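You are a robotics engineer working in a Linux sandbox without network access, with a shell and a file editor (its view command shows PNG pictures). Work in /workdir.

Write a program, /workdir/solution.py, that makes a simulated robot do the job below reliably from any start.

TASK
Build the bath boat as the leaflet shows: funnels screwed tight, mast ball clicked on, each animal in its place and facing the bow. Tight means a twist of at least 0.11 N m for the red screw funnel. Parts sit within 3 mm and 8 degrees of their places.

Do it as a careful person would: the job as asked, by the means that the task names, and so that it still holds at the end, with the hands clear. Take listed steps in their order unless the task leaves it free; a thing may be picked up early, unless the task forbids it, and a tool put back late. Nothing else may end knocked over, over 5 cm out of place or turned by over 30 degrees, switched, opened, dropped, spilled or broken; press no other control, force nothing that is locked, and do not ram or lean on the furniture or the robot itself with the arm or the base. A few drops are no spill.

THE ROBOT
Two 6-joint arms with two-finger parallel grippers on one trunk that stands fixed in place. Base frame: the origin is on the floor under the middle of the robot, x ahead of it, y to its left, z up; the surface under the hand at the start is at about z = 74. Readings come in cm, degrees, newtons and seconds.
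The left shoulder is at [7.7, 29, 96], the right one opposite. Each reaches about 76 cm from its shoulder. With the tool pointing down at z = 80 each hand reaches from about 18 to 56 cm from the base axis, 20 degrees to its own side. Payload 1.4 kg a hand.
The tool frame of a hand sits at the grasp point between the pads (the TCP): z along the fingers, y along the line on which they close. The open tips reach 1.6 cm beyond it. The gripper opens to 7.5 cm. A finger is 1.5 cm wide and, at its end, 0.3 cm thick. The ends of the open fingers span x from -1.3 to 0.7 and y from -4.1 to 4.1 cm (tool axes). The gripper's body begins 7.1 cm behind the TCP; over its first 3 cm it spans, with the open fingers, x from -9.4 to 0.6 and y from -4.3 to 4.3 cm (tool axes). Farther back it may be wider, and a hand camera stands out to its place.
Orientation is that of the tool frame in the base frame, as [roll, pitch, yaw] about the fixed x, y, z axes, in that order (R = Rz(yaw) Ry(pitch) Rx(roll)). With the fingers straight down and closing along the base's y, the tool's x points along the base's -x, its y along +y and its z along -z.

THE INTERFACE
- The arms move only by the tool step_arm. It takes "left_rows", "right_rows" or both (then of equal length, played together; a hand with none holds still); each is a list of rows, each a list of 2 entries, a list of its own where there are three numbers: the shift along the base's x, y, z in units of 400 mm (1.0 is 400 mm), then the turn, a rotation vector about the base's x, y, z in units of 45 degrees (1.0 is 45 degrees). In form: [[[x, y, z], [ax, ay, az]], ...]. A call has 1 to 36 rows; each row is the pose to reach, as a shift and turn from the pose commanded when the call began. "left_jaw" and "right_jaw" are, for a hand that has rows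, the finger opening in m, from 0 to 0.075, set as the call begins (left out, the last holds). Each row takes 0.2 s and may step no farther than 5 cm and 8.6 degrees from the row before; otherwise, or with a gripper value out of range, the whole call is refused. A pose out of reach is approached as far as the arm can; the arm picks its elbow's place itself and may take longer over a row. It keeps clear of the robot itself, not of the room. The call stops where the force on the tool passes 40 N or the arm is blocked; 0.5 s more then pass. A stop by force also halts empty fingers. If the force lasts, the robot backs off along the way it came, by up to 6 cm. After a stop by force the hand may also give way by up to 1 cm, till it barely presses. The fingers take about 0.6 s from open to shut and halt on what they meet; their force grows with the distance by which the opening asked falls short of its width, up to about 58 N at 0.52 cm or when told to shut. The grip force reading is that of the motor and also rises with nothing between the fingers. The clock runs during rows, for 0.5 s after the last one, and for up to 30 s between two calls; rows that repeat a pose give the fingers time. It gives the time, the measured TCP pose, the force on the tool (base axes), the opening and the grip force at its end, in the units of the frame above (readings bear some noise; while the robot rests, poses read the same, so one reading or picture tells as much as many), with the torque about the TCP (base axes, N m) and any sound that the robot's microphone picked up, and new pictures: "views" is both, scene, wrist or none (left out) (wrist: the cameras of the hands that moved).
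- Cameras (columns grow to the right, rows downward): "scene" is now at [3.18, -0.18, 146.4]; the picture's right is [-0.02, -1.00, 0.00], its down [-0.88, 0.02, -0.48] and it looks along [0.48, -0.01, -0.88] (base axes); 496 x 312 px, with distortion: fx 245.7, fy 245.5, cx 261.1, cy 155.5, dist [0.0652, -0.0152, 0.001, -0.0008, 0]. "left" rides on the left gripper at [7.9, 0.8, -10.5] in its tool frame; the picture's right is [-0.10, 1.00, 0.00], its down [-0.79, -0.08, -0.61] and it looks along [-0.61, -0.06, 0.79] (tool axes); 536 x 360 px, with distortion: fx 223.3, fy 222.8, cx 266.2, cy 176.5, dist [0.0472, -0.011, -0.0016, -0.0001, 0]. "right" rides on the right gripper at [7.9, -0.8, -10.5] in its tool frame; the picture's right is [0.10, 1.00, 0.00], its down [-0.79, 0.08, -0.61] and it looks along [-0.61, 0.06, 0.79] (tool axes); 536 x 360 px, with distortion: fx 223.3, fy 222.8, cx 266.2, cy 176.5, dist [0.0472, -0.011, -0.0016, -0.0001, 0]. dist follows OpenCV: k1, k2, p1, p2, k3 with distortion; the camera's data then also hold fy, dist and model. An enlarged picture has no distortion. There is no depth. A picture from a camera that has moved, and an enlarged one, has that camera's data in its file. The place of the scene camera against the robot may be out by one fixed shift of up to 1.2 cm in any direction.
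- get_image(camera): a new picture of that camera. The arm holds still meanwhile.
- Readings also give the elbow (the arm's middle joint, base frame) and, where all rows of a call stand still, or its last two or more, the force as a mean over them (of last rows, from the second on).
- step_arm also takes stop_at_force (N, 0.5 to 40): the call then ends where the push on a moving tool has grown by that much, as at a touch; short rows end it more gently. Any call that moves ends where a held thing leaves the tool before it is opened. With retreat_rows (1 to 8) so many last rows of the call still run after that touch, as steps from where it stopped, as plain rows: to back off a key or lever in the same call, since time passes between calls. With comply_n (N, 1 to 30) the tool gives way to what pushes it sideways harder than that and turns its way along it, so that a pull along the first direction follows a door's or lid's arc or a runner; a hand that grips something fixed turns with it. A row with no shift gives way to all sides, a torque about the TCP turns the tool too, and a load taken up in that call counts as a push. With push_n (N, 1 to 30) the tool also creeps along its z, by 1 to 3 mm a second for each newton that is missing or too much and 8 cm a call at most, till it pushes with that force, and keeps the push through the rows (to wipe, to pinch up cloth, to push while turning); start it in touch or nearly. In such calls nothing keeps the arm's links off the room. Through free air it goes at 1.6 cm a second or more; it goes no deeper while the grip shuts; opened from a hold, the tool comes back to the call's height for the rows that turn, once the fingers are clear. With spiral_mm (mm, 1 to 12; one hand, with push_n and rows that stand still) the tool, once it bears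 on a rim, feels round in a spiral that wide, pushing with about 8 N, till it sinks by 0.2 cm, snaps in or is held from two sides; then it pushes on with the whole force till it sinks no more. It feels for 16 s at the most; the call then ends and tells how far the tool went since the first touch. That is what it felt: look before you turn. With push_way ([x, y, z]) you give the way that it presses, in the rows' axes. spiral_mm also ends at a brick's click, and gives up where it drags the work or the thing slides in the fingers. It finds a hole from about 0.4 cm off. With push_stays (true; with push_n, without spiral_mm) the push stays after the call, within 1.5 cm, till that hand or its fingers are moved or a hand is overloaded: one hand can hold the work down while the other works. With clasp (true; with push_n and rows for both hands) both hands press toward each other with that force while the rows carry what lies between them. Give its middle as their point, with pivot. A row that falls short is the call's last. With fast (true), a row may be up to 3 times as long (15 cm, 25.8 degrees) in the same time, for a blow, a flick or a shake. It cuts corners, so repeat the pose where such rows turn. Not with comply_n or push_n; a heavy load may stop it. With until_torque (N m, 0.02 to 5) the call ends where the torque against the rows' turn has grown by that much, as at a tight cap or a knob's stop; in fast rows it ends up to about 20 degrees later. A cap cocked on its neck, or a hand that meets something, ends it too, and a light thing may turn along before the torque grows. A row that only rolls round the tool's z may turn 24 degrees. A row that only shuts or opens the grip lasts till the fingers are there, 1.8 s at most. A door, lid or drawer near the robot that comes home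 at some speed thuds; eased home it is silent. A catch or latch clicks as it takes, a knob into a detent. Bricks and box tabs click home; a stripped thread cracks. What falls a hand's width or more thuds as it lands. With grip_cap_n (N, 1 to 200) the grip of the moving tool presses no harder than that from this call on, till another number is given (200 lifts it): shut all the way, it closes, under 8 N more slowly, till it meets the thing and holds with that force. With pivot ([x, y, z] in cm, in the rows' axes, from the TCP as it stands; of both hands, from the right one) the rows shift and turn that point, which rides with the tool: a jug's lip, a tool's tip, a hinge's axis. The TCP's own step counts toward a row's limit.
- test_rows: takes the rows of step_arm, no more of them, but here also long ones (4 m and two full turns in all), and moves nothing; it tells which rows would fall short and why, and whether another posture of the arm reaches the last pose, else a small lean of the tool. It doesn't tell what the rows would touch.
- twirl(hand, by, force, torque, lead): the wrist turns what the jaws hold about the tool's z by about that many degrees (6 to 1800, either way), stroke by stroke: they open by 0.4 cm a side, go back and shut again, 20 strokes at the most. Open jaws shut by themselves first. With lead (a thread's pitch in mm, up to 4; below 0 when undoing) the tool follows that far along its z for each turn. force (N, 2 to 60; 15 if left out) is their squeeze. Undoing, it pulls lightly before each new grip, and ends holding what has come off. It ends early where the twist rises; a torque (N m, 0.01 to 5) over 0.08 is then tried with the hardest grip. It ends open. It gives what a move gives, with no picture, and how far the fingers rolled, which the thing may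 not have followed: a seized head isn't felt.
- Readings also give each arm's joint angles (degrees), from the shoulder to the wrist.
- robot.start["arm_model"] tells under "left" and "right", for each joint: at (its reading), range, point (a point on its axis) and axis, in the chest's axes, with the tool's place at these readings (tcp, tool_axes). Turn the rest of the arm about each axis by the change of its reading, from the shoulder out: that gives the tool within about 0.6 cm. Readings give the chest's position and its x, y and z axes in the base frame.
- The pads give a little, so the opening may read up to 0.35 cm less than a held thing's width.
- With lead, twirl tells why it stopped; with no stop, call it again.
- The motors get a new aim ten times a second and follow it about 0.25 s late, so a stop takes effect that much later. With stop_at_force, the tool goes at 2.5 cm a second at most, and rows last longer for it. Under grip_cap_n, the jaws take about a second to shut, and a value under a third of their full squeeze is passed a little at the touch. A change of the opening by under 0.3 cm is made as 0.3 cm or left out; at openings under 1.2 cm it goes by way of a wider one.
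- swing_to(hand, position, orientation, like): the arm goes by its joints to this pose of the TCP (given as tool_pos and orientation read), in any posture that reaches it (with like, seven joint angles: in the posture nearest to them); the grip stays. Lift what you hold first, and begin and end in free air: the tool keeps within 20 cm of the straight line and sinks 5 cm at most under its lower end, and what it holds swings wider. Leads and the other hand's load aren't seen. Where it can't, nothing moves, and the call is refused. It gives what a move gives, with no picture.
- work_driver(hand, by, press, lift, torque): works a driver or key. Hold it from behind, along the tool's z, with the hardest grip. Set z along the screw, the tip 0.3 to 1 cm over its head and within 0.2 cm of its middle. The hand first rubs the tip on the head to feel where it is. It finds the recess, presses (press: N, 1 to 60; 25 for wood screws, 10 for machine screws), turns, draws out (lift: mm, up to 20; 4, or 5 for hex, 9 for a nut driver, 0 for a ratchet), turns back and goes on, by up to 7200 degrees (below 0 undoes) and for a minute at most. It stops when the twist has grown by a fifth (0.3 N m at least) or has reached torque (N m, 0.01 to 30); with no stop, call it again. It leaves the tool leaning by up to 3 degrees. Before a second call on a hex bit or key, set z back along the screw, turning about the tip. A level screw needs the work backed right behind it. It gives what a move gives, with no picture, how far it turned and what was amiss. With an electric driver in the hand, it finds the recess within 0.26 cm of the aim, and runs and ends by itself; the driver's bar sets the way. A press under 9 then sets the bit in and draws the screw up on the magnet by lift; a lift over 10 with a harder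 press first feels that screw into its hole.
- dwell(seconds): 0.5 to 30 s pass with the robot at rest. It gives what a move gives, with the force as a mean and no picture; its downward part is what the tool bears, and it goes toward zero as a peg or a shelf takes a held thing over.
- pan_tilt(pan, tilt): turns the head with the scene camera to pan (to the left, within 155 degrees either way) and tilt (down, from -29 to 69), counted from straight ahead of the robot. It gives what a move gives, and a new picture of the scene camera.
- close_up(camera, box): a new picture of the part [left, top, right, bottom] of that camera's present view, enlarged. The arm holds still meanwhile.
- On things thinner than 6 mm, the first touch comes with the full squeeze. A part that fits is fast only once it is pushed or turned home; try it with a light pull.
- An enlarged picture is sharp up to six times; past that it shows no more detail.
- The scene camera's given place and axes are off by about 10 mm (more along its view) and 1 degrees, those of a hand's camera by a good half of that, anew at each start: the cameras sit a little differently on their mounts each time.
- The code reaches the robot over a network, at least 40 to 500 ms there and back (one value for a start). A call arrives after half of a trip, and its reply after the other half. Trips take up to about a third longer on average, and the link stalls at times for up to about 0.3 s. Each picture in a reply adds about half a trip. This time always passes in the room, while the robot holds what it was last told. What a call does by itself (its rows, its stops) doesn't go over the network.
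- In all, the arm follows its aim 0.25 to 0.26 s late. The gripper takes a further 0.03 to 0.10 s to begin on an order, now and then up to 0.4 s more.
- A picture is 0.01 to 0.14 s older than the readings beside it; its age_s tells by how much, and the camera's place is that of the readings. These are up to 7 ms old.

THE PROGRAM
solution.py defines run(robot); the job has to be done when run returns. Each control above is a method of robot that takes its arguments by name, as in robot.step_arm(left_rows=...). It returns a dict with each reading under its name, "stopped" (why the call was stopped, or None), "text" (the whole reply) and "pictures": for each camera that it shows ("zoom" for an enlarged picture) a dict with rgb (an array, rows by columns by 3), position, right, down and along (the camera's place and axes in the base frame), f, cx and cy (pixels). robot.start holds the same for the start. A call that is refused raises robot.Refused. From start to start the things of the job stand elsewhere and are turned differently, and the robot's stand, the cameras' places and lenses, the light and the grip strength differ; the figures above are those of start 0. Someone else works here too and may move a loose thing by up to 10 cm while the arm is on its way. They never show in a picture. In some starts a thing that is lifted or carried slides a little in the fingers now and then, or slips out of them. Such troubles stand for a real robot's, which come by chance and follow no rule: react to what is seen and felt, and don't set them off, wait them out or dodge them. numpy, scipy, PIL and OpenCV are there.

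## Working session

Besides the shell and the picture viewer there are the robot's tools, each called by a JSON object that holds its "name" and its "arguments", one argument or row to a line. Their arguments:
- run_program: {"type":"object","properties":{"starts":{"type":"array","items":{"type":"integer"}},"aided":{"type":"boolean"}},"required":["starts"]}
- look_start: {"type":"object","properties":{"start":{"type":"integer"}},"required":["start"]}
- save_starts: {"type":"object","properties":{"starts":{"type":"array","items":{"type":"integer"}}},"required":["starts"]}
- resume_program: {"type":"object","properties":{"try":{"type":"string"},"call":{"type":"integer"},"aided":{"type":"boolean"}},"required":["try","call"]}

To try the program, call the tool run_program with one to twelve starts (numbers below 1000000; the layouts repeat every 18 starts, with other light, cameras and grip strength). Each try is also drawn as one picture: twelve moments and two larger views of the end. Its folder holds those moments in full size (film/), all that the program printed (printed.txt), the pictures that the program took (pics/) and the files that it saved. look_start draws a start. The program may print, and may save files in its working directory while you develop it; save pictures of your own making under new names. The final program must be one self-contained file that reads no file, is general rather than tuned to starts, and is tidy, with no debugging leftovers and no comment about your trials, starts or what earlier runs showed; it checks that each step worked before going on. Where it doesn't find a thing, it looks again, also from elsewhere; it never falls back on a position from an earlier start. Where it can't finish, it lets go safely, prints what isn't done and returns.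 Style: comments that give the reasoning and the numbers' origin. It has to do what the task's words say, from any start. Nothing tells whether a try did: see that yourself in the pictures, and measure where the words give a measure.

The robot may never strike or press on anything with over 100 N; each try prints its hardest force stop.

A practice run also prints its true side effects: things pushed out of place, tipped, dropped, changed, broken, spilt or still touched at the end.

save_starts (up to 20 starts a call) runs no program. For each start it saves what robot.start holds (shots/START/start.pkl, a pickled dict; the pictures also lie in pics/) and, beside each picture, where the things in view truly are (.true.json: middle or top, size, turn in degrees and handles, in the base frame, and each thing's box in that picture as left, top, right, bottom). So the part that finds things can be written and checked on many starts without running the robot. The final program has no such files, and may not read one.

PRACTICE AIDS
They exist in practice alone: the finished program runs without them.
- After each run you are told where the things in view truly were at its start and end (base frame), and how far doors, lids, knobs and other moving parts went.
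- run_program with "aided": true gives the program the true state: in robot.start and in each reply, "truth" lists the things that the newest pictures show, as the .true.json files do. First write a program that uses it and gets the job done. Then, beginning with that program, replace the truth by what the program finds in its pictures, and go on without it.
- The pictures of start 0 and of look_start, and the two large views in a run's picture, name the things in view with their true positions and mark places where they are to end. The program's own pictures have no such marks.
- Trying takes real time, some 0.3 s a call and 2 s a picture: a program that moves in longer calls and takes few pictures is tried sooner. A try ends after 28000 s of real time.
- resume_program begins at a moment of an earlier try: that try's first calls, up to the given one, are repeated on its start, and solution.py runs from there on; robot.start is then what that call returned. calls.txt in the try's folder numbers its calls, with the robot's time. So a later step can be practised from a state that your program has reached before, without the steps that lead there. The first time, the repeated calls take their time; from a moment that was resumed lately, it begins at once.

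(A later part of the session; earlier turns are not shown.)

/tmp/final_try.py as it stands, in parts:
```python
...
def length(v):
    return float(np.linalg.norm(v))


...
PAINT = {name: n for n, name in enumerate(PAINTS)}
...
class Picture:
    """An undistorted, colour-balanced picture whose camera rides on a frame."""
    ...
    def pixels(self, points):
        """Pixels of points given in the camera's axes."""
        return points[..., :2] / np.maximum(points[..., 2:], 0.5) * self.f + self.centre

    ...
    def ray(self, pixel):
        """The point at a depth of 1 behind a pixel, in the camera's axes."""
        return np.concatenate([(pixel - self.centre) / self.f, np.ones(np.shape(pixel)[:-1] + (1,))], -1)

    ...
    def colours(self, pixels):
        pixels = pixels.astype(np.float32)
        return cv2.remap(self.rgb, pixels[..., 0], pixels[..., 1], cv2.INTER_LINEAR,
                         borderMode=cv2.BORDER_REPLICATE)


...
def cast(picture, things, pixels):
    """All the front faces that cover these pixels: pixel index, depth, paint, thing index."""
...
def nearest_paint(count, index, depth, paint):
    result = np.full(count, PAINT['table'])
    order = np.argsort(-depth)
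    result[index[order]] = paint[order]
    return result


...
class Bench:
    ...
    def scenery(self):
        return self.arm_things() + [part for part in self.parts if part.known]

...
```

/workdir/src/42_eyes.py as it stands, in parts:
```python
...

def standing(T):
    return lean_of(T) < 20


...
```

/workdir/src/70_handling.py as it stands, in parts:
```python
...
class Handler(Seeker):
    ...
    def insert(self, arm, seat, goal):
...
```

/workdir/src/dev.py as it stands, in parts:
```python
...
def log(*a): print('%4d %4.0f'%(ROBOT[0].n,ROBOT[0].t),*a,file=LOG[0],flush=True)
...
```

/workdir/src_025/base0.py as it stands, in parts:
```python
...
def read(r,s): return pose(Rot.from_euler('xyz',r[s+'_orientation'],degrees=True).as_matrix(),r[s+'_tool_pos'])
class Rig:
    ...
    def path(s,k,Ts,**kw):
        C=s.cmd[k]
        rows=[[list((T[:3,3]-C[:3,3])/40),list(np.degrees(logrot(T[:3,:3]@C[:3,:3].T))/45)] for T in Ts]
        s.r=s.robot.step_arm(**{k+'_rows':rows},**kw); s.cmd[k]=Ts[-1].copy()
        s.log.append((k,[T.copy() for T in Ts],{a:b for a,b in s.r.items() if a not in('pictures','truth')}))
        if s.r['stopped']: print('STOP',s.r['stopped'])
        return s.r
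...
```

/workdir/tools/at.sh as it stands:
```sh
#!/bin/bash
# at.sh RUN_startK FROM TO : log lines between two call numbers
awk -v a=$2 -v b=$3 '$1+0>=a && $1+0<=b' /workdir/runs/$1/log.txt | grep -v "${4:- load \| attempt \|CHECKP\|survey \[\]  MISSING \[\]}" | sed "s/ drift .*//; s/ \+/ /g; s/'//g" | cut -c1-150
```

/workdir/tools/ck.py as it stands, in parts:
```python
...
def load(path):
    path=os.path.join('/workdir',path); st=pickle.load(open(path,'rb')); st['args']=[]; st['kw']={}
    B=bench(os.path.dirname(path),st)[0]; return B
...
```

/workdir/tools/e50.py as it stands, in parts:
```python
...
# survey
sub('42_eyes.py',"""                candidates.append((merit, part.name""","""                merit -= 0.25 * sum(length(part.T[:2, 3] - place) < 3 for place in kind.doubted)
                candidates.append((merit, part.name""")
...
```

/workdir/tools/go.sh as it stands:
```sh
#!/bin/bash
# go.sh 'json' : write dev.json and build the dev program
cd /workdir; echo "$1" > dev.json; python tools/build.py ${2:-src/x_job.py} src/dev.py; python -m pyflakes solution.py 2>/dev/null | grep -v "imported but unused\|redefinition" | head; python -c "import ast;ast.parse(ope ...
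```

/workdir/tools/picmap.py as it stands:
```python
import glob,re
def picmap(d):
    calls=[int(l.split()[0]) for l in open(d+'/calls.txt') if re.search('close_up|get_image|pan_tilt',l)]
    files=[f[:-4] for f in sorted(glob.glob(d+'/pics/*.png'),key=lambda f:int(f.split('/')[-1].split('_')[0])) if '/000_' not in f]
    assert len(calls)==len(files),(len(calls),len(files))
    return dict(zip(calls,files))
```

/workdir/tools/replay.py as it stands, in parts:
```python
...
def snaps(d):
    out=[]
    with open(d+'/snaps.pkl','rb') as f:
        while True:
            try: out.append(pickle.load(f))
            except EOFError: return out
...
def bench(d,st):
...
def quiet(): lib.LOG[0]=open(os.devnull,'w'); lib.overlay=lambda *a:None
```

```bash
cd /workdir && sed -n 1,140p src/40_vision.py; ls runs/043_start234; grep -c " load " runs/043_start234/*.txt; grep " load " runs/043_start234/log.txt | head -3
```

```text
# --------------------------------------------------------------------------
# Fitting shapes to pictures
# --------------------------------------------------------------------------

def spread(shift=0.0, turn=0.0):
    """Covariance of a pose from standard deviations (cm, degrees), one or three of each."""
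    sd = np.concatenate([np.broadcast_to(shift, 3), np.radians(np.broadcast_to(turn, 3))])
    return np.diag(np.maximum(sd, 1e-5) ** 2)


def about_point(doubt, lever):
    """A doubt given about a point, as that of a frame whose origin lies lever from the point."""
    M = np.eye(6)
    M[:3, 3:] = np.cross(np.eye(3), lever).T
    return M @ doubt @ M.T


class Frame:
    """A pose relative to a parent; a thing is a frame that has a shape."""

    def __init__(self, local, parent=None, shape=None):
        self.local, self.parent, self.shape = local.copy(), parent, shape

    @property
    def T(self):
        return self.local if self.parent is None else self.parent.T @ self.local

    def lineage(self):
        return [self] + ([] if self.parent is None else self.parent.lineage())


def colour_features(rgb):
    """Log brightness and two chroma axes (red-green, yellow-blue) that ignore the lighting."""
    r, g, b = rgb[..., 0], rgb[..., 1], rgb[..., 2]
    grey = (r + g + b) / 3 + 8
    return np.stack([0.6 * np.log(grey), (r - g) / grey * 0.71, (r + g - 2 * b) / grey * 0.41], -1)


PAINT_FEATURES = colour_features(np.array(list(PAINTS.values()), np.float32))


def paint_match(features, paint):
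    """0 to 1: how well the chroma suits the paint. Gloss and shade change the saturation
    much more than the hue, so the saturation is judged more loosely."""
    wanted = PAINT_FEATURES[paint][..., 1:]
    strength = np.linalg.norm(wanted, axis=-1)
    way = unit(wanted)
    along = features[..., 1] * way[..., 0] + features[..., 2] * way[..., 1]
    across = features[..., 1] * way[..., 1] - features[..., 2] * way[..., 0]
    off = np.where(strength < 0.01, np.hypot(features[..., 1], features[..., 2]), across)
    loose = np.where(paint == PAINT['stripes'], 0.6, 0.07 + 0.33 * strength)
    return np.exp(-0.5 * (((along - strength) / loose) ** 2 + (off / (0.07 + 0.08 * strength)) ** 2))


class Picture:
    """An undistorted, colour-balanced picture whose camera rides on a frame."""

    def __init__(self, data, frame, balance):
        rgb = data['rgb'].astype(np.float32)
        self.f, self.centre = float(data['f']), np.array([data['cx'], data['cy']], float)
        if data.get('dist') is not None:
            ideal = np.array([[self.f, 0, data['cx']], [0, self.f, data['cy']], [0, 0, 1]])
            real = ideal.copy()
            real[1, 1] = data.get('fy', self.f)
            maps = cv2.initUndistortRectifyMap(real, np.array(data['dist'], float), None, ideal,
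                                               rgb.shape[1::-1], cv2.CV_32FC1)
            rgb = cv2.remap(rgb, *maps, cv2.INTER_CUBIC, borderMode=cv2.BORDER_REPLICATE)
        self.rgb = cv2.GaussianBlur(np.clip(rgb, 0, 255) * balance.astype(np.float32), (0, 0), 0.7)
        self.size = np.array(rgb.shape[1::-1])
        self.frame = frame

    def pixels(self, points):
        """Pixels of points given in the camera's axes."""
        return points[..., :2] / np.maximum(points[..., 2:], 0.5) * self.f + self.centre

    def project(self, points):
        return self.pixels(apply(inverse(self.frame.T), points))

    def ray(self, pixel):
        """The point at a depth of 1 behind a pixel, in the camera's axes."""
        return np.concatenate([(pixel - self.centre) / self.f, np.ones(np.shape(pixel)[:-1] + (1,))], -1)

    def on_plane(self, pixel, z):
        T = self.frame.T
        way = self.ray(pixel) @ T[:3, :3].T
        return T[:3, 3] + way * (z - T[2, 3]) / np.minimum(way[..., 2:], -1e-3)

    def colours(self, pixels):
        pixels = pixels.astype(np.float32)
        return cv2.remap(self.rgb, pixels[..., 0], pixels[..., 1], cv2.INTER_LINEAR,
                         borderMode=cv2.BORDER_REPLICATE)


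def camera_pose(data):
    u, _, v = np.linalg.svd(np.column_stack([data['right'], data['down'], data['along']]))
    return pose(data['position'], u @ v)


def colour_balance(rgb):
    """Channel gains that make the many nearly grey pixels (table, walls) truly grey. Under a
    strong cast they aren't nearly grey at first, so they are picked in three ever stricter rounds."""
    pixels, gains = rgb[::3, ::3].reshape(-1, 3).astype(float), np.ones(3)
    pixels = pixels[(pixels.mean(1) > 25) & (pixels.max(1) < 250)]
    for within in (0.6, 0.3, 0.15):
        tints = pixels * gains / (pixels * gains).mean(1, keepdims=True)
        tints = tints[np.ptp(tints, axis=1) < within]
        gains /= np.median(tints, 0) if len(tints) else 1
    return gains


def cast(picture, things, pixels):
    """All the front faces that cover these pixels: pixel index, depth, paint, thing index."""
    view = inverse(picture.frame.T)
    hits = [(np.zeros(0, int), np.zeros(0), np.zeros(0, int), np.zeros(0, int))]
    low, high = pixels.min(0), pixels.max(0)
    for number, thing in enumerate(things):
        V = apply(view @ thing.T, thing.shape.vertices)
        P = picture.pixels(V)
        if np.any(P.min(0) > high) or np.any(P.max(0) < low):
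            continue
        corners, depth = P[thing.shape.triangles], V[thing.shape.triangles, 2]
        u, v = corners[:, 1] - corners[:, 0], corners[:, 2] - corners[:, 0]
        area = u[:, 0] * v[:, 1] - u[:, 1] * v[:, 0]
        a, b = corners.min(1), corners.max(1)
        front = np.flatnonzero((area < -1e-6) & (depth.min(1) > 1) & (a < high).all(1) & (b > low).all(1))
        near = np.flatnonzero((pixels > P.min(0)).all(1) & (pixels < P.max(0)).all(1))
        x, y = pixels[near, :1], pixels[near, 1:]
        i, k = np.nonzero((x >= a[front, 0]) & (x <= b[front, 0]) & (y >= a[front, 1]) & (y <= b[front, 1]))
        i, k = near[i], front[k]
        d = pixels[i] - corners[k, 0]
        s = (d[:, 0] * v[k, 1] - d[:, 1] * v[k, 0]) / area[k]
        t = (u[k, 0] * d[:, 1] - u[k, 1] * d[:, 0]) / area[k]
        inside = (s >= 0) & (t >= 0) & (s + t <= 1)
        i, k, s, t = i[inside], k[inside], s[inside], t[inside]
        z = 1 / ((1 - s - t) / depth[k, 0] + s / depth[k, 1] + t / depth[k, 2])
        hits.append((i, z, thing.shape.face_paint[k], np.full(len(i), number)))
    return [np.concatenate(column) for column in zip(*hits)]


def nearest_paint(count, index, depth, paint):
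calls.txt
ck01.pkl
ck02.pkl
ck03.pkl
ck04.pkl
ck05.pkl
ck06.pkl
ck07.pkl
ck08.pkl
ck09.pkl
ck10.pkl
ck11.pkl
ck12.pkl
ck13.pkl
ck14.pkl
ck15.pkl
ck16.pkl
ck17.pkl
ck18.pkl
ck19.pkl
ck20.pkl
film
film.png
fits
log.txt
pics
printed.txt
snaps.pkl
solution.py
runs/043_start234/calls.txt:0
runs/043_start234/log.txt:89
runs/043_start234/printed.txt:0
 137  194 load deck 0.75 [ 0.02 -0.01 -0.1 ] [ 0.3  0.4 -0.1]
 150  223 load hull 0.83 [-0.05 -0.02 -0.06] [ 0.1 -0.1  0.1]
 154  230 load hull 0.82 [-0.01  0.    0.01] [-0.  -0.1 -0. ]
```

```bash
cd /workdir/tools && cat > t75.py <<'E'
# all measures of dev runs: change of the grip by see_load, and likeness of the holder's zoom to the one before
import glob,re,json,cv2,numpy as np,pickle,sys
from picmap import picmap
rows=[]
for d in sorted(glob.glob('/workdir/runs/04[013]_*')+glob.glob('/workdir/runs/039_*')):
    try: L=open(d+'/log.txt').read().splitlines()
    except OSError: continue
    last=None; k=0; att=0
    for i,l in enumerate(L):
        w=l.split()
        if len(w)<3: continue
        if w[2]=='attempt': att+=1
        if w[2]=='load':
            m=re.match(r'\s*(\d+)\s+\d+ load (.*?) ([\d.]+) \[(.*?)\] \[(.*?)\]',l)
            last=(int(m[1]),m[2],float(m[3]),np.array(m[4].split(),float),np.array(m[5].split(),float),att); att=0
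        if w[2] in('grip','=====','TROUBLE'): k=0
        if w[2]=='measure' and last and last[0]==int(w[0]):
            k+=1
            rows.append((d,k,*last,l))
pickle.dump(rows,open('/workdir/off/meas.pkl','wb'))
print(len(rows),'measures; wide searches',sum(r[7]>1 for r in rows))
big=[r for r in rows if np.linalg.norm(r[6])>3.5 or np.linalg.norm(r[5])>0.25]
print(len(big))
for r in big: print(r[0][-13:],r[1],r[2],r[3],r[4],r[5],r[6],r[7],'|',r[8].split('measure')[1].split('drift')[0][len(r[3])+1:][:70])
E
timeout 200 python t75.py
```

```text
Traceback (most recent call last):
  File "/workdir/tools/t75.py", line 15, in <module>
    last=(int(m[1]),m[2],float(m[3]),np.array(m[4].split(),float),np.array(m[5].split(),float),att); att=0
              ~^^^
TypeError: 'NoneType' object is not subscriptable
```

```bash
cd /workdir/tools && python - <<'E'
s=open('t75.py').read()
s=s.replace("""([\\d.]+) \\[(.*?)\\] \\[(.*?)\\]',l)""","""([\\d.]+) +\\[(.*?)\\] +\\[(.*?)\\]',l)
            if not m: print(d,l); continue""").replace("r'\\s*(\\d+)\\s+\\d+ load","r'\\s*(\\d+)\\s+\\d+ +load")
open('t75.py','w').write(s)
E
timeout 200 python t75.py | cut -c1-210 | head -90
```

```text
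/workdir/runs/041_start4  365  666 load giraffe head 0.24 [-1.6  -0.02 -0.   -0.   -0.97 -0.03]
1550 measures; wide searches 355
25
/040_start101 1 837 mast 0.89 [ 0.25  0.03 -0.51] [ 0.   1.7 -4.5] 3 |  [ 0.03 -0.6   3.26] 1.71 0.00 ['0.89', '0.83', '0.36'] 
/040_start101 1 1127 lion body 0.74 [ 0.06 -0.05 -0.  ] [-0.9  0.7  8.6] 0 |  [-0.05  0.08  1.82] 1.05 -9.99 ['0.69', '0.82', '0.00'] 
/040_start101 1 1175 fox body 0.71 [-0.01 -0.09  0.01] [ 2.8 -0.2 -6.2] 0 |  [0.12 0.17 2.17] 1.89 7.55 ['0.69', '0.79', '0.00'] 
/040_start102 1 347 cabin 0.56 [ 0.3  -0.02  0.22] [-0.1 -0.8  1.1] 9 |  [-0.18 -0.22  6.44] 0.35 0.25 ['0.69', '0.88', '0.71'] 
/040_start103 2 363 cabin 0.68 [-0.17  0.02  0.25] [-0.4 -2.4 -0.1] 1 |  [0.23 0.05 6.82] 3.53 0.38 ['0.73', '0.79', '0.76'] 
s/040_start93 5 1262 lion body 0.63 [ 0.21 -0.01  0.32] [ 1.9 -0.7  2.4] 5 |  [-0.08  0.28  1.03] 1.27 -3.11 ['0.61', '0.75', '0.65'] 
s/040_start96 1 1388 fox head 0.61 [ 0.03 -0.02  0.16] [0.9 0.2 3.8] 5 |  [ 0.08 -0.05  1.35] 0.25 -3.73 ['0.61', '0.59', '0.69', '0.59'] 
s/040_start98 1 231 ballast 0.66 [ 0.1   0.04 -0.27] [ 0.1 -1.4 -1.5] 0 |  [0.16 0.03 1.54] 2.70 1.53 ['0.73', '0.91'] 
s/040_start98 1 327 cabin 0.76 [-0.21  0.01  0.48] [ 0.4 -2.4 -0.4] 1 |  [ 0.37 -0.01  6.59] 2.49 0.23 ['0.76', '0.88', '0.73'] 
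s/040_start98 1 890 buoy 0.84 [-0.31  0.   -0.03] [-0.2  0.7 -0.9] 0 |  [ 0.52  0.3  10.8 ] 1.19 0.00 ['0.82', '0.92', '0.88', '0.00'] 
s/040_start98 1 1088 lion body 0.79 [-0.01 -0.01 -0.03] [-0.6 -0.2  3.7] 0 |  [-0.01 -0.2   1.84] 0.82 -4.36 ['0.75', '0.82', '0.66'] 
s/040_start99 1 979 buoy 0.87 [-0.35 -0.   -0.06] [-0.7 -0.9 -0.3] 0 |  [ 0.37  0.22 10.7 ] 0.61 0.00 ['0.88', '0.89', '0.90', '0.00'] 
/043_start235 1 286 ballast 0.91 [-0.08 -0.01  0.3 ] [ 0.2 -2.5 -0.1] 0 |  [-0.04 -0.2   0.86] 2.27 -0.29 ['0.91', '0.70'] 
/043_start237 1 1058 pennant 0.87 [-0.    0.01 -0.01] [-0.8 -0.3 -3.9] 0 |  [-0.   -0.05  5.22] 0.22 4.83 ['0.86', '0.89', '0.86', '0.98'] 
/043_start238 2 275 ballast 0.95 [-0.05 -0.    0.25] [ 0.6 -2.9  0.2] 0 |  [-0.15  0.15  1.04] 2.57 -0.18 ['0.95', '0.74'] 
/043_start238 1 1066 lion body 0.52 [ 0.1   0.01 -0.  ] [-2.6  1.3  6.9] 9 |  [0.38 0.57 1.98] 1.40 -8.90 ['0.50', '0.75', '0.60'] 
/043_start239 1 295 deck 0.7 [0.07 0.02 0.67] [-0.1 -0.1 -0.2] 3 |  [-0.09 -0.2   7.73] 0.65 0.37 ['0.71', '0.74'] 
/043_start239 3 1253 lion body 0.6 [0.22 0.21 0.16] [-1.7  2.1 -2.9] 5 |  [0.25 0.31 0.33] 4.56 2.48 ['0.58', '0.72', '0.00'] 
/043_start239 7 1273 lion body 0.65 [ 0.67 -0.2   0.12] [ 2.7 13.2  0.8] 5 |  [-0.21  0.69  1.14] 14.08 0.00 ['0.65', '0.74', '0.00'] 
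/043_start242 2 257 ballast 0.78 [ 0.05  0.01 -0.17] [-0.6 -4.3 -0.1] 4 |  [-0.07 -0.04  1.57] 4.30 0.01 ['0.79', '0.88'] 
/043_start242 1 1134 fox body 0.64 [ 0.   -0.02 -0.02] [-0.9 -0.3  5.2] 3 |  [0.05 0.14 1.76] 0.61 -5.86 ['0.66', '0.73', '0.44'] 
/043_start244 1 221 wheel 0.72 [-0.17  0.02  0.78] [-0.2 -3.  -0.3] 3 |  [0.04 0.16 3.57] 3.09 0.04 ['0.73', '0.82'] 
/043_start244 1 1144 pennant 0.86 [0.   0.01 0.  ] [ 1.4  0.  10.1] 0 |  [-0.09 -0.16  5.26] 0.95 -9.85 ['0.86', '0.86', '0.93', '0.99'] 
/043_start244 1 1318 fox body 0.6 [-0.02  0.    0.01] [ 1.  -0.4 -4.8] 5 |  [0.08 0.14 1.88] 0.44 5.10 ['0.60', '0.69', '0.25'] 
/043_start244 1 1454 fox head 0.67 [ 0.12 -0.06  0.01] [ 4.8  0.9 -5.8] 2 |  [ 0.25 -0.05  1.69] 8.60 3.04 ['0.32', '0.74', '0.70', '0.10'] 
```

```bash
cd /workdir && tools/at.sh 043_start239 1238 1310 | cut -c1-190; python - <<'E'
import sys,cv2,numpy as np; sys.path.insert(0,'tools')
from picmap import picmap
m=picmap('runs/043_start239')
rows=[]
cs=(1243,1248,1253,1258,1263,1268,1273,1278)
for off in (-2,0):
    ims=[]
    for c in cs:
        im=cv2.imread(m[c+off]+'.png') if c+off in m else np.zeros((360,536,3),np.uint8); im=cv2.resize(im,(536,360)); cv2.putText(im,str(c),(5,25),0,0.8,(255,255,255),2); ims.append(im)
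    rows+= [np.hstack(ims[:4]),np.hstack(ims[4:])]
cv2.imwrite('pics/a.png',np.vstack([rows[0],rows[2],rows[1],rows[3]]))
E
grep -E "^ *(1253|1273) " runs/043_start239/log.txt | cut -c1-200
```

```text
1243 2204 measure lion body [0.23 0.22 1.67] 1.45 -0.07 [0.51, 0.78, 0.00]
1248 2209 measure lion body [-0.05 -0.1 1.61] 0.25 -0.42 [0.55, 0.82, 0.00]
1249 2214 try lion body 0 [0.01 0.05 0.46] 0.26 -0.16 entry 1.00 aside [0. 0.] [0. 0.]
1253 2214 measure lion body [0.25 0.31 0.33] 4.56 2.48 [0.58, 0.72, 0.00]
1254 2219 try lion body 1 [-0.08 -0.15 0.87] 0.32 0.06 entry 1.00 aside [-0.07 -0.09] [-0. 0.]
1258 2219 measure lion body [-0.07 -0.11 0.96] 0.87 1.37 [0.52, 0.80, 0.00]
1259 2224 try lion body 2 [-0.12 -0.13 0.97] 0.49 0.14 entry 1.00 aside [-0.05 -0.06] [ 0. -0.]
1263 2224 measure lion body [-0.14 -0.16 0.98] 0.25 1.17 [0.48, 0.78, 0.00]
1264 2230 try lion body 3 [ 0.02 -0.01 1. ] 0.46 0.26 entry 1.00 aside [-0.01 -0.01] [0.02 0.02]
1268 2230 measure lion body [-0.02 -0.05 1. ] 0.44 0.23 [0.46, 0.79, 0.00]
1269 2235 try lion body 4 [-0.03 0. 1.01] 0.67 -0.18 entry 1.00 aside [-0. 0.01] [-0.04 -0.01]
1273 2235 measure lion body [-0.21 0.69 1.14] 14.08 0.00 [0.65, 0.74, 0.00]
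1274 2240 try lion body 5 [-0.03 0.09 0.86] 0.44 0.18 entry 1.00 aside [ 0.05 -0.09] [ 0.04 -0.03]
1278 2240 measure lion body [-0.02 0.05 0.9 ] 0.14 -0.20 [0.50, 0.79, 0.00]
1279 2245 try lion body 6 [-0.01 0.07 0.89] 0.47 -0.01 entry 1.00 aside [ 0.07 -0.12] [-0.02 0.06]
1283 2245 measure lion body [-0.03 0.07 0.9 ] 0.21 -0.09 [0.56, 0.77, 0.00]
1284 2250 try lion body 7 [-0.07 -0.03 0.93] 0.62 -0.06 entry 1.00 aside [ 0.07 -0.12] [-0.03 -0.06]
1288 2250 measure lion body [-0.03 -0.04 0.94] 0.67 -0.52 [0.48, 0.81, 0.00]
1289 2255 try lion body 8 [-0.02 0.02 0.94] 0.86 0.20 entry 1.00 aside [ 0.07 -0.13] [0.07 0.03]
1293 2255 measure lion body [-0.02 0.05 0.92] 0.71 -0.16 [0.64, 0.78, 0.00]
1294 2260 try lion body 9 [-0.05 -0.04 0.89] 0.71 -0.16 entry 1.00 aside [ 0.1 -0.13] [-0.07 0.03]
1298 2260 measure lion body [-0.03 -0.04 0.93] 0.94 -0.30 [0.49, 0.79, 0.00]
1299 2265 try lion body 10 [0.01 0.03 0.93] 0.98 0.08 entry 1.00 aside [ 0.08 -0.11] [ 0.04 -0.08]
1303 2265 measure lion body [0.02 0.02 0.91] 1.29 -0.68 [0.59, 0.78, 0.00]
1304 2270 try lion body 11 [-0.01 0.13 0.87] 0.93 0.10 entry 1.00 aside [ 0.09 -0.14] [0.03 0.09]
1308 2270 measure lion body [0.02 0.13 0.89] 0.66 -0.19 [0.58, 0.77, 0.00]
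1308 2270 TROUBLE the lion body doesnt find its place
1253 2214 attempt lion body 0.44 [-0.02  0.   -0.01] [ 0.1 -0.2 -0.4]
1253 2214 attempt lion body 0.60 [0.22 0.21 0.16] [-1.7  2.1 -2.9]
1253 2214 attempt lion body 0.56 [ 0.31 -0.11  0.17] [0.9 4.1 2.1]
1253 2214 attempt lion body 0.53 [0.49 0.18 0.3 ] [-2.2 10.5 -1.2]
1253 2214 attempt lion body 0.48 [-0.38  0.09  0.07] [ -2.1 -11.    2.2]
1253 2214 load lion body 0.60 [0.22 0.21 0.16] [-1.7  2.1 -2.9]
1253 2214 measure lion body [0.25 0.31 0.33] 4.56 2.48 ['0.58', '0.72', '0.00'] drift [ 0.   -0.22 -0.21] [ 0.14 -0.06  0.19]
1273 2235 attempt lion body 0.47 [ 0.01 -0.02  0.  ] [0.3 0.1 0. ]
1273 2235 attempt lion body 0.51 [ 0.1  -0.09  0.04] [ 2.5  0.8 -2.7]
1273 2235 attempt lion body 0.53 [ 0.07 -0.1   0.05] [ 2.1  0.2 -1.4]
1273 2235 attempt lion body 0.63 [ 0.67 -0.21  0.12] [ 2.9 13.1  0.8]
1273 2235 attempt lion body 0.48 [-0.26 -0.25 -0.04] [ 1.9 -7.9  4.9]
1273 2235 load lion body 0.65 [ 0.67 -0.2   0.12] [ 2.7 13.2  0.8]
1273 2235 measure lion body [-0.21  0.69  1.14] 14.08 0.00 ['0.65', '0.74', '0.00'] drift [ 0.12 -0.25 -0.14] [ 0.14 -0.02  0.19]
```

View /workdir/pics/a.png

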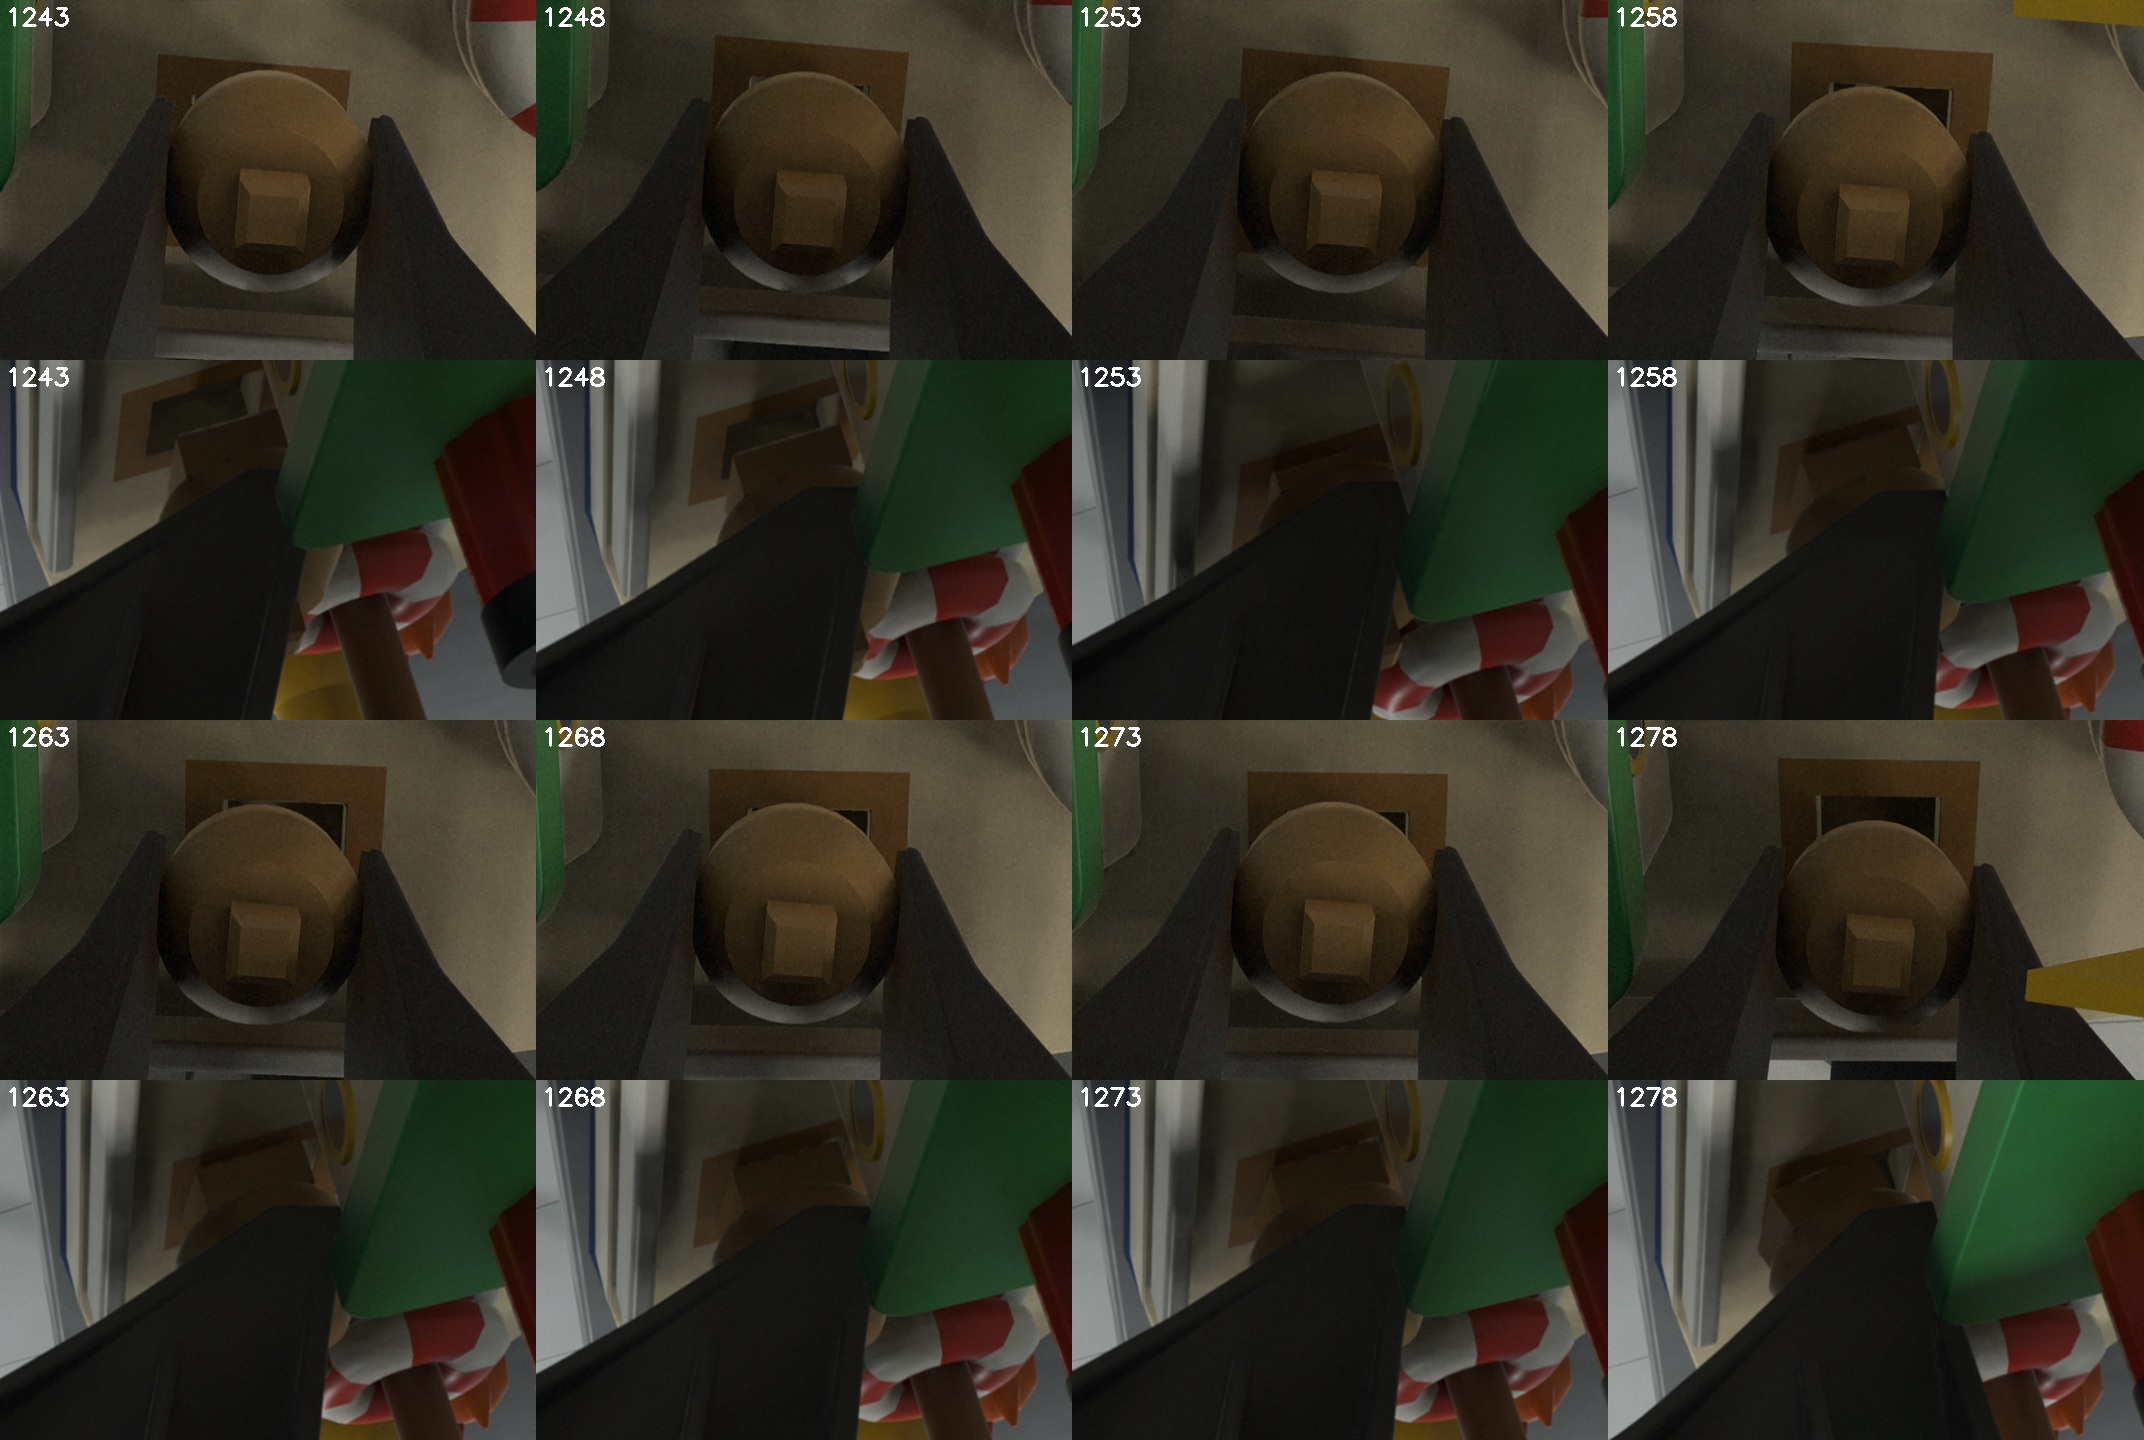

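```bash
cd /workdir && python - <<'E'
import sys; sys.path.insert(0,'/workdir/tools'); from ed import *
sub('42_eyes.py','''def standing(T):''','''def likeness(before, now, thing, others):
    """How alike a thing that rides with the camera looks in two enlargements, 1 at most. Only its
    fine pattern is compared, since shade comes and goes."""
    grid = np.stack(np.meshgrid(*[np.arange(0.0, size, 2) for size in now.size]), -1)
    index, depth, paint, owner = cast(now, [thing] + [other for other in others if other is not thing],
                                      grid[::3, ::3].reshape(-1, 2))
    paints = nearest_paint(grid[::3, ::3, 0].size, index, depth, np.where(owner == 0, paint, PAINT['any']))
    seen = ((paints != PAINT['table']) & (paints != PAINT['any'])).reshape(grid[::3, ::3].shape[:2])
    former = before.pixels(now.ray(grid))
    seen = cv2.resize(seen.astype(np.uint8), grid.shape[1::-1]) & np.all((former > 0) & (former < before.size), -1)
    seen = cv2.erode(seen, np.ones((11, 11))) > 0
    a, b = [(cv2.GaussianBlur(shades, (0, 0), 1) - cv2.GaussianBlur(shades, (0, 0), 2))[seen]
            for shades in (np.log(before.colours(former).sum(-1) + 24), np.log(now.colours(grid).sum(-1) + 24))]
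    return float(a @ b / (length(a) * length(b) + 1e-6))


def standing(T):''')
E
tools/go.sh '{}'; cd tools; cat > t76.py <<'E'
from replay import *
import time,collections
quiet()
rows=pickle.load(open('/workdir/off/meas.pkl','rb'))
out=[]
byrun=collections.defaultdict(list)
for r in rows: byrun[r[0]].append(r)
runs=[d for d in byrun if any(k in d for k in sys.argv[1:])]
for d in runs:
    S={st['n']:st for st in snaps(d) if st['what']=='measure'}
    prev=None
    for r in byrun[d]:
        n=r[2]; st=S.get(n-4) or S.get(n-2)
        if st is None: prev=None; continue
        B,args,kw=bench(d,st); arm=args[0]; B.robot.n=st['n']+1
        pic=Picture(B.robot.pic('zoom')['pictures']['zoom'],arm.eye.frame,arm.eye.balance)
        if r[1]>1 and prev is not None:
            t0=time.time(); v=likeness(prev,pic,arm.held,B.scenery())
            out.append((d[-12:],n,r[3],r[1],v,r[4],np.linalg.norm(r[5]),np.linalg.norm(r[6]),r[7],time.time()-t0))
        prev=pic
pickle.dump(out,open('/workdir/off/like_%s.pkl'%sys.argv[1],'wb'))
E
(timeout 280 python t76.py 043_ & timeout 280 python t76.py 040_ 041_; wait); cat > t77.py <<'E'
import pickle,glob,numpy as np,collections
R=sum([pickle.load(open(f,'rb')) for f in glob.glob('/workdir/off/like_*.pkl')],[])
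print(len(R),'time',np.mean([r[-1] for r in R]))
by=collections.defaultdict(list)
for r in R: by[r[2]].append(r[4])
for k,v in by.items(): print(k,len(v),np.percentile(v,[0,10,25,50,90]).round(2))
print('changes')
for r in R:
    if r[6]>0.12 or r[7]>2: print(r[:4],'like %.2f support %.2f shift %.2f turn %.1f tries %d'%r[4:9])
E
python t77.py
```

```text
1130 time 0.01981247230968644
wheel 51 [0.88 0.91 0.95 0.97 0.98]
ballast 152 [-0.41  0.89  0.96  0.99  1.  ]
deck 55 [0.14 0.93 0.95 0.97 0.98]
cabin 51 [0.39 0.69 0.95 0.97 0.99]
roof 53 [0.11 0.26 0.38 0.83 0.96]
funnel 106 [0.69 0.82 0.88 0.94 0.98]
mast 54 [0.8  0.82 0.89 0.93 0.96]
buoy 97 [0.91 0.97 0.98 0.99 1.  ]
pennant 50 [0.9  0.92 0.95 0.97 0.99]
ball 75 [0.4  0.67 0.78 0.89 0.95]
giraffe body 50 [0.86 0.91 0.94 0.95 0.98]
lion body 83 [0.01 0.82 0.87 0.91 0.96]
fox body 62 [0.76 0.9  0.92 0.95 0.97]
giraffe head 55 [0.93 0.96 0.97 0.98 1.  ]
lion head 69 [0.94 0.97 0.98 0.99 0.99]
fox head 67 [-0.82  0.    0.62  0.95  0.99]
changes
('040_start103', 363, 'cabin', 2) like 0.39 support 0.68 shift 0.30 turn 2.4 tries 1
('/040_start93', 1262, 'lion body', 5) like 0.01 support 0.63 shift 0.38 turn 3.1 tries 5
('043_start235', 351, 'deck', 4) like 0.14 support 0.58 shift 0.15 turn 0.8 tries 9
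('043_start238', 275, 'ballast', 2) like -0.26 support 0.95 shift 0.25 turn 3.0 tries 0
('043_start238', 1302, 'fox head', 2) like 0.10 support 0.67 shift 0.11 turn 2.3 tries 6
('043_start239', 1253, 'lion body', 3) like 0.87 support 0.60 shift 0.34 turn 4.0 tries 5
('043_start239', 1273, 'lion body', 7) like 0.91 support 0.65 shift 0.71 turn 13.5 tries 5
('043_start242', 257, 'ballast', 2) like 0.94 support 0.78 shift 0.18 turn 4.3 tries 4
```

```bash
cd /workdir && grep -E "^ *(24[0-9]|25[0-9]|26[0-9]|27[0-9]) " runs/043_start242/log.txt | grep -E "attempt|load|measure|try|grip|down" | cut -c1-130; cd tools; python - <<'E'
import sys,cv2,numpy as np
from picmap import picmap
m=picmap('/workdir/runs/043_start242')
ims=[cv2.resize(cv2.imread(m[c]+'.png'),(536,360)) for c in (250,252,255,257)]
cv2.imwrite('/workdir/pics/a.png',np.hstack(ims))
E
```

```text
 240  376 grip ballast left 2.47 tilt 12.00 miss [-0.06 -0.17  0.06] width 2.20 2.19 [  0.  57.  61.  60. -11. 111.]
 243  378 load ballast 0.67 [ 0.12 -0.02 -0.24] [-0.8  0.1  0.5]
 252  397 attempt ballast 0.58 [ 0.04 -0.02 -0.05] [0.6 1.3 0.9]
 252  397 attempt ballast 0.56 [ 0.05 -0.02 -0.07] [0.3 1.7 1.4]
 252  397 attempt ballast 0.56 [ 0.04 -0.03 -0.07] [0.4 1.1 1.5]
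 252  397 attempt ballast 0.57 [-0.6   0.19  0.11] [ -9.9 -25.3  -7.3]
 252  397 attempt ballast 0.35 [-0.11 -0.22  0.03] [ 5.7 -7.6  4.8]
 252  397 load ballast 0.58 [ 0.04 -0.02 -0.05] [0.6 1.3 0.9]
 252  397 measure ballast [ 0.14 -0.08  1.05] 1.04 -0.46 ['0.55', '0.86'] drift [ 0.08  0.07 -0.26] [-0.03 -0.02 -0.06]
 257  402 attempt ballast 0.56 [ 0.01  0.   -0.01] [-0.1 -0.1 -0. ]
 257  402 attempt ballast 0.57 [ 0.01  0.01 -0.03] [-0.4 -0.7 -0.1]
 257  402 attempt ballast 0.57 [ 0.03  0.   -0.06] [-0.2 -0.5  0. ]
 257  402 attempt ballast 0.56 [-0.01  0.04 -0.06] [-3.7 -6.8 -0.5]
 257  402 load ballast 0.78 [ 0.05  0.01 -0.17] [-0.6 -4.3 -0.1]
 257  402 measure ballast [-0.07 -0.04  1.57] 4.30 0.01 ['0.79', '0.88'] drift [ 0.19 -0.02 -0.16] [-0.01 -0.04 -0.09]
 262  408 load ballast 0.74 [-0.01  0.03  0.03] [ 0.7 -0.3 -0.8]
 262  408 measure ballast [0.01 0.12 1.71] 0.97 1.67 ['0.70', '0.87'] drift [ 0.19  0.01 -0.2 ] [ 0.01 -0.09 -0.1 ]
 263  412 try ballast 0 [0.14 0.07 0.86] 0.37 -0.08 entry 0.80 aside [0. 0.] [0. 0.]
 267  412 load ballast 0.71 [-0.   -0.01  0.01] [0.1 0.7 0.2]
 267  412 measure ballast [0.15 0.06 0.88] 1.00 -0.50 ['0.71', '0.88'] drift [ 0.2  -0.03 -0.16] [-0.02  0.05 -0.19]
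 268  416 try ballast 1 [-0.14 -0.32  0.81] 0.66 -0.28 entry 0.80 aside [-0.04 -0.02] [-0.  0.]
 272  416 load ballast 0.66 [-0.    0.01 -0.  ] [-0.2  0.5 -0.1]
 272  416 measure ballast [-0.12 -0.35  0.84] 0.89 -0.14 ['0.69', '0.88'] drift [ 0.16 -0.03 -0.13] [-0.04 -0.07 -0.25]
 273  421 try ballast 2 [-0.12 -0.27  0.86] 0.82 -0.06 entry 0.80 aside [-0.01  0.08] [ 0. -0.]
 277  421 load ballast 0.66 [-0.   -0.    0.01] [0.1 0.2 0. ]
 277  421 measure ballast [-0.12 -0.26  0.85] 1.07 -0.30 ['0.70', '0.87'] drift [ 0.17 -0.04 -0.13] [-0.05 -0.07 -0.29]
 278  425 try ballast 3 [0.11 0.03 0.85] 0.23 -0.20 entry 0.80 aside [0.03 0.16] [0.02 0.02]
```

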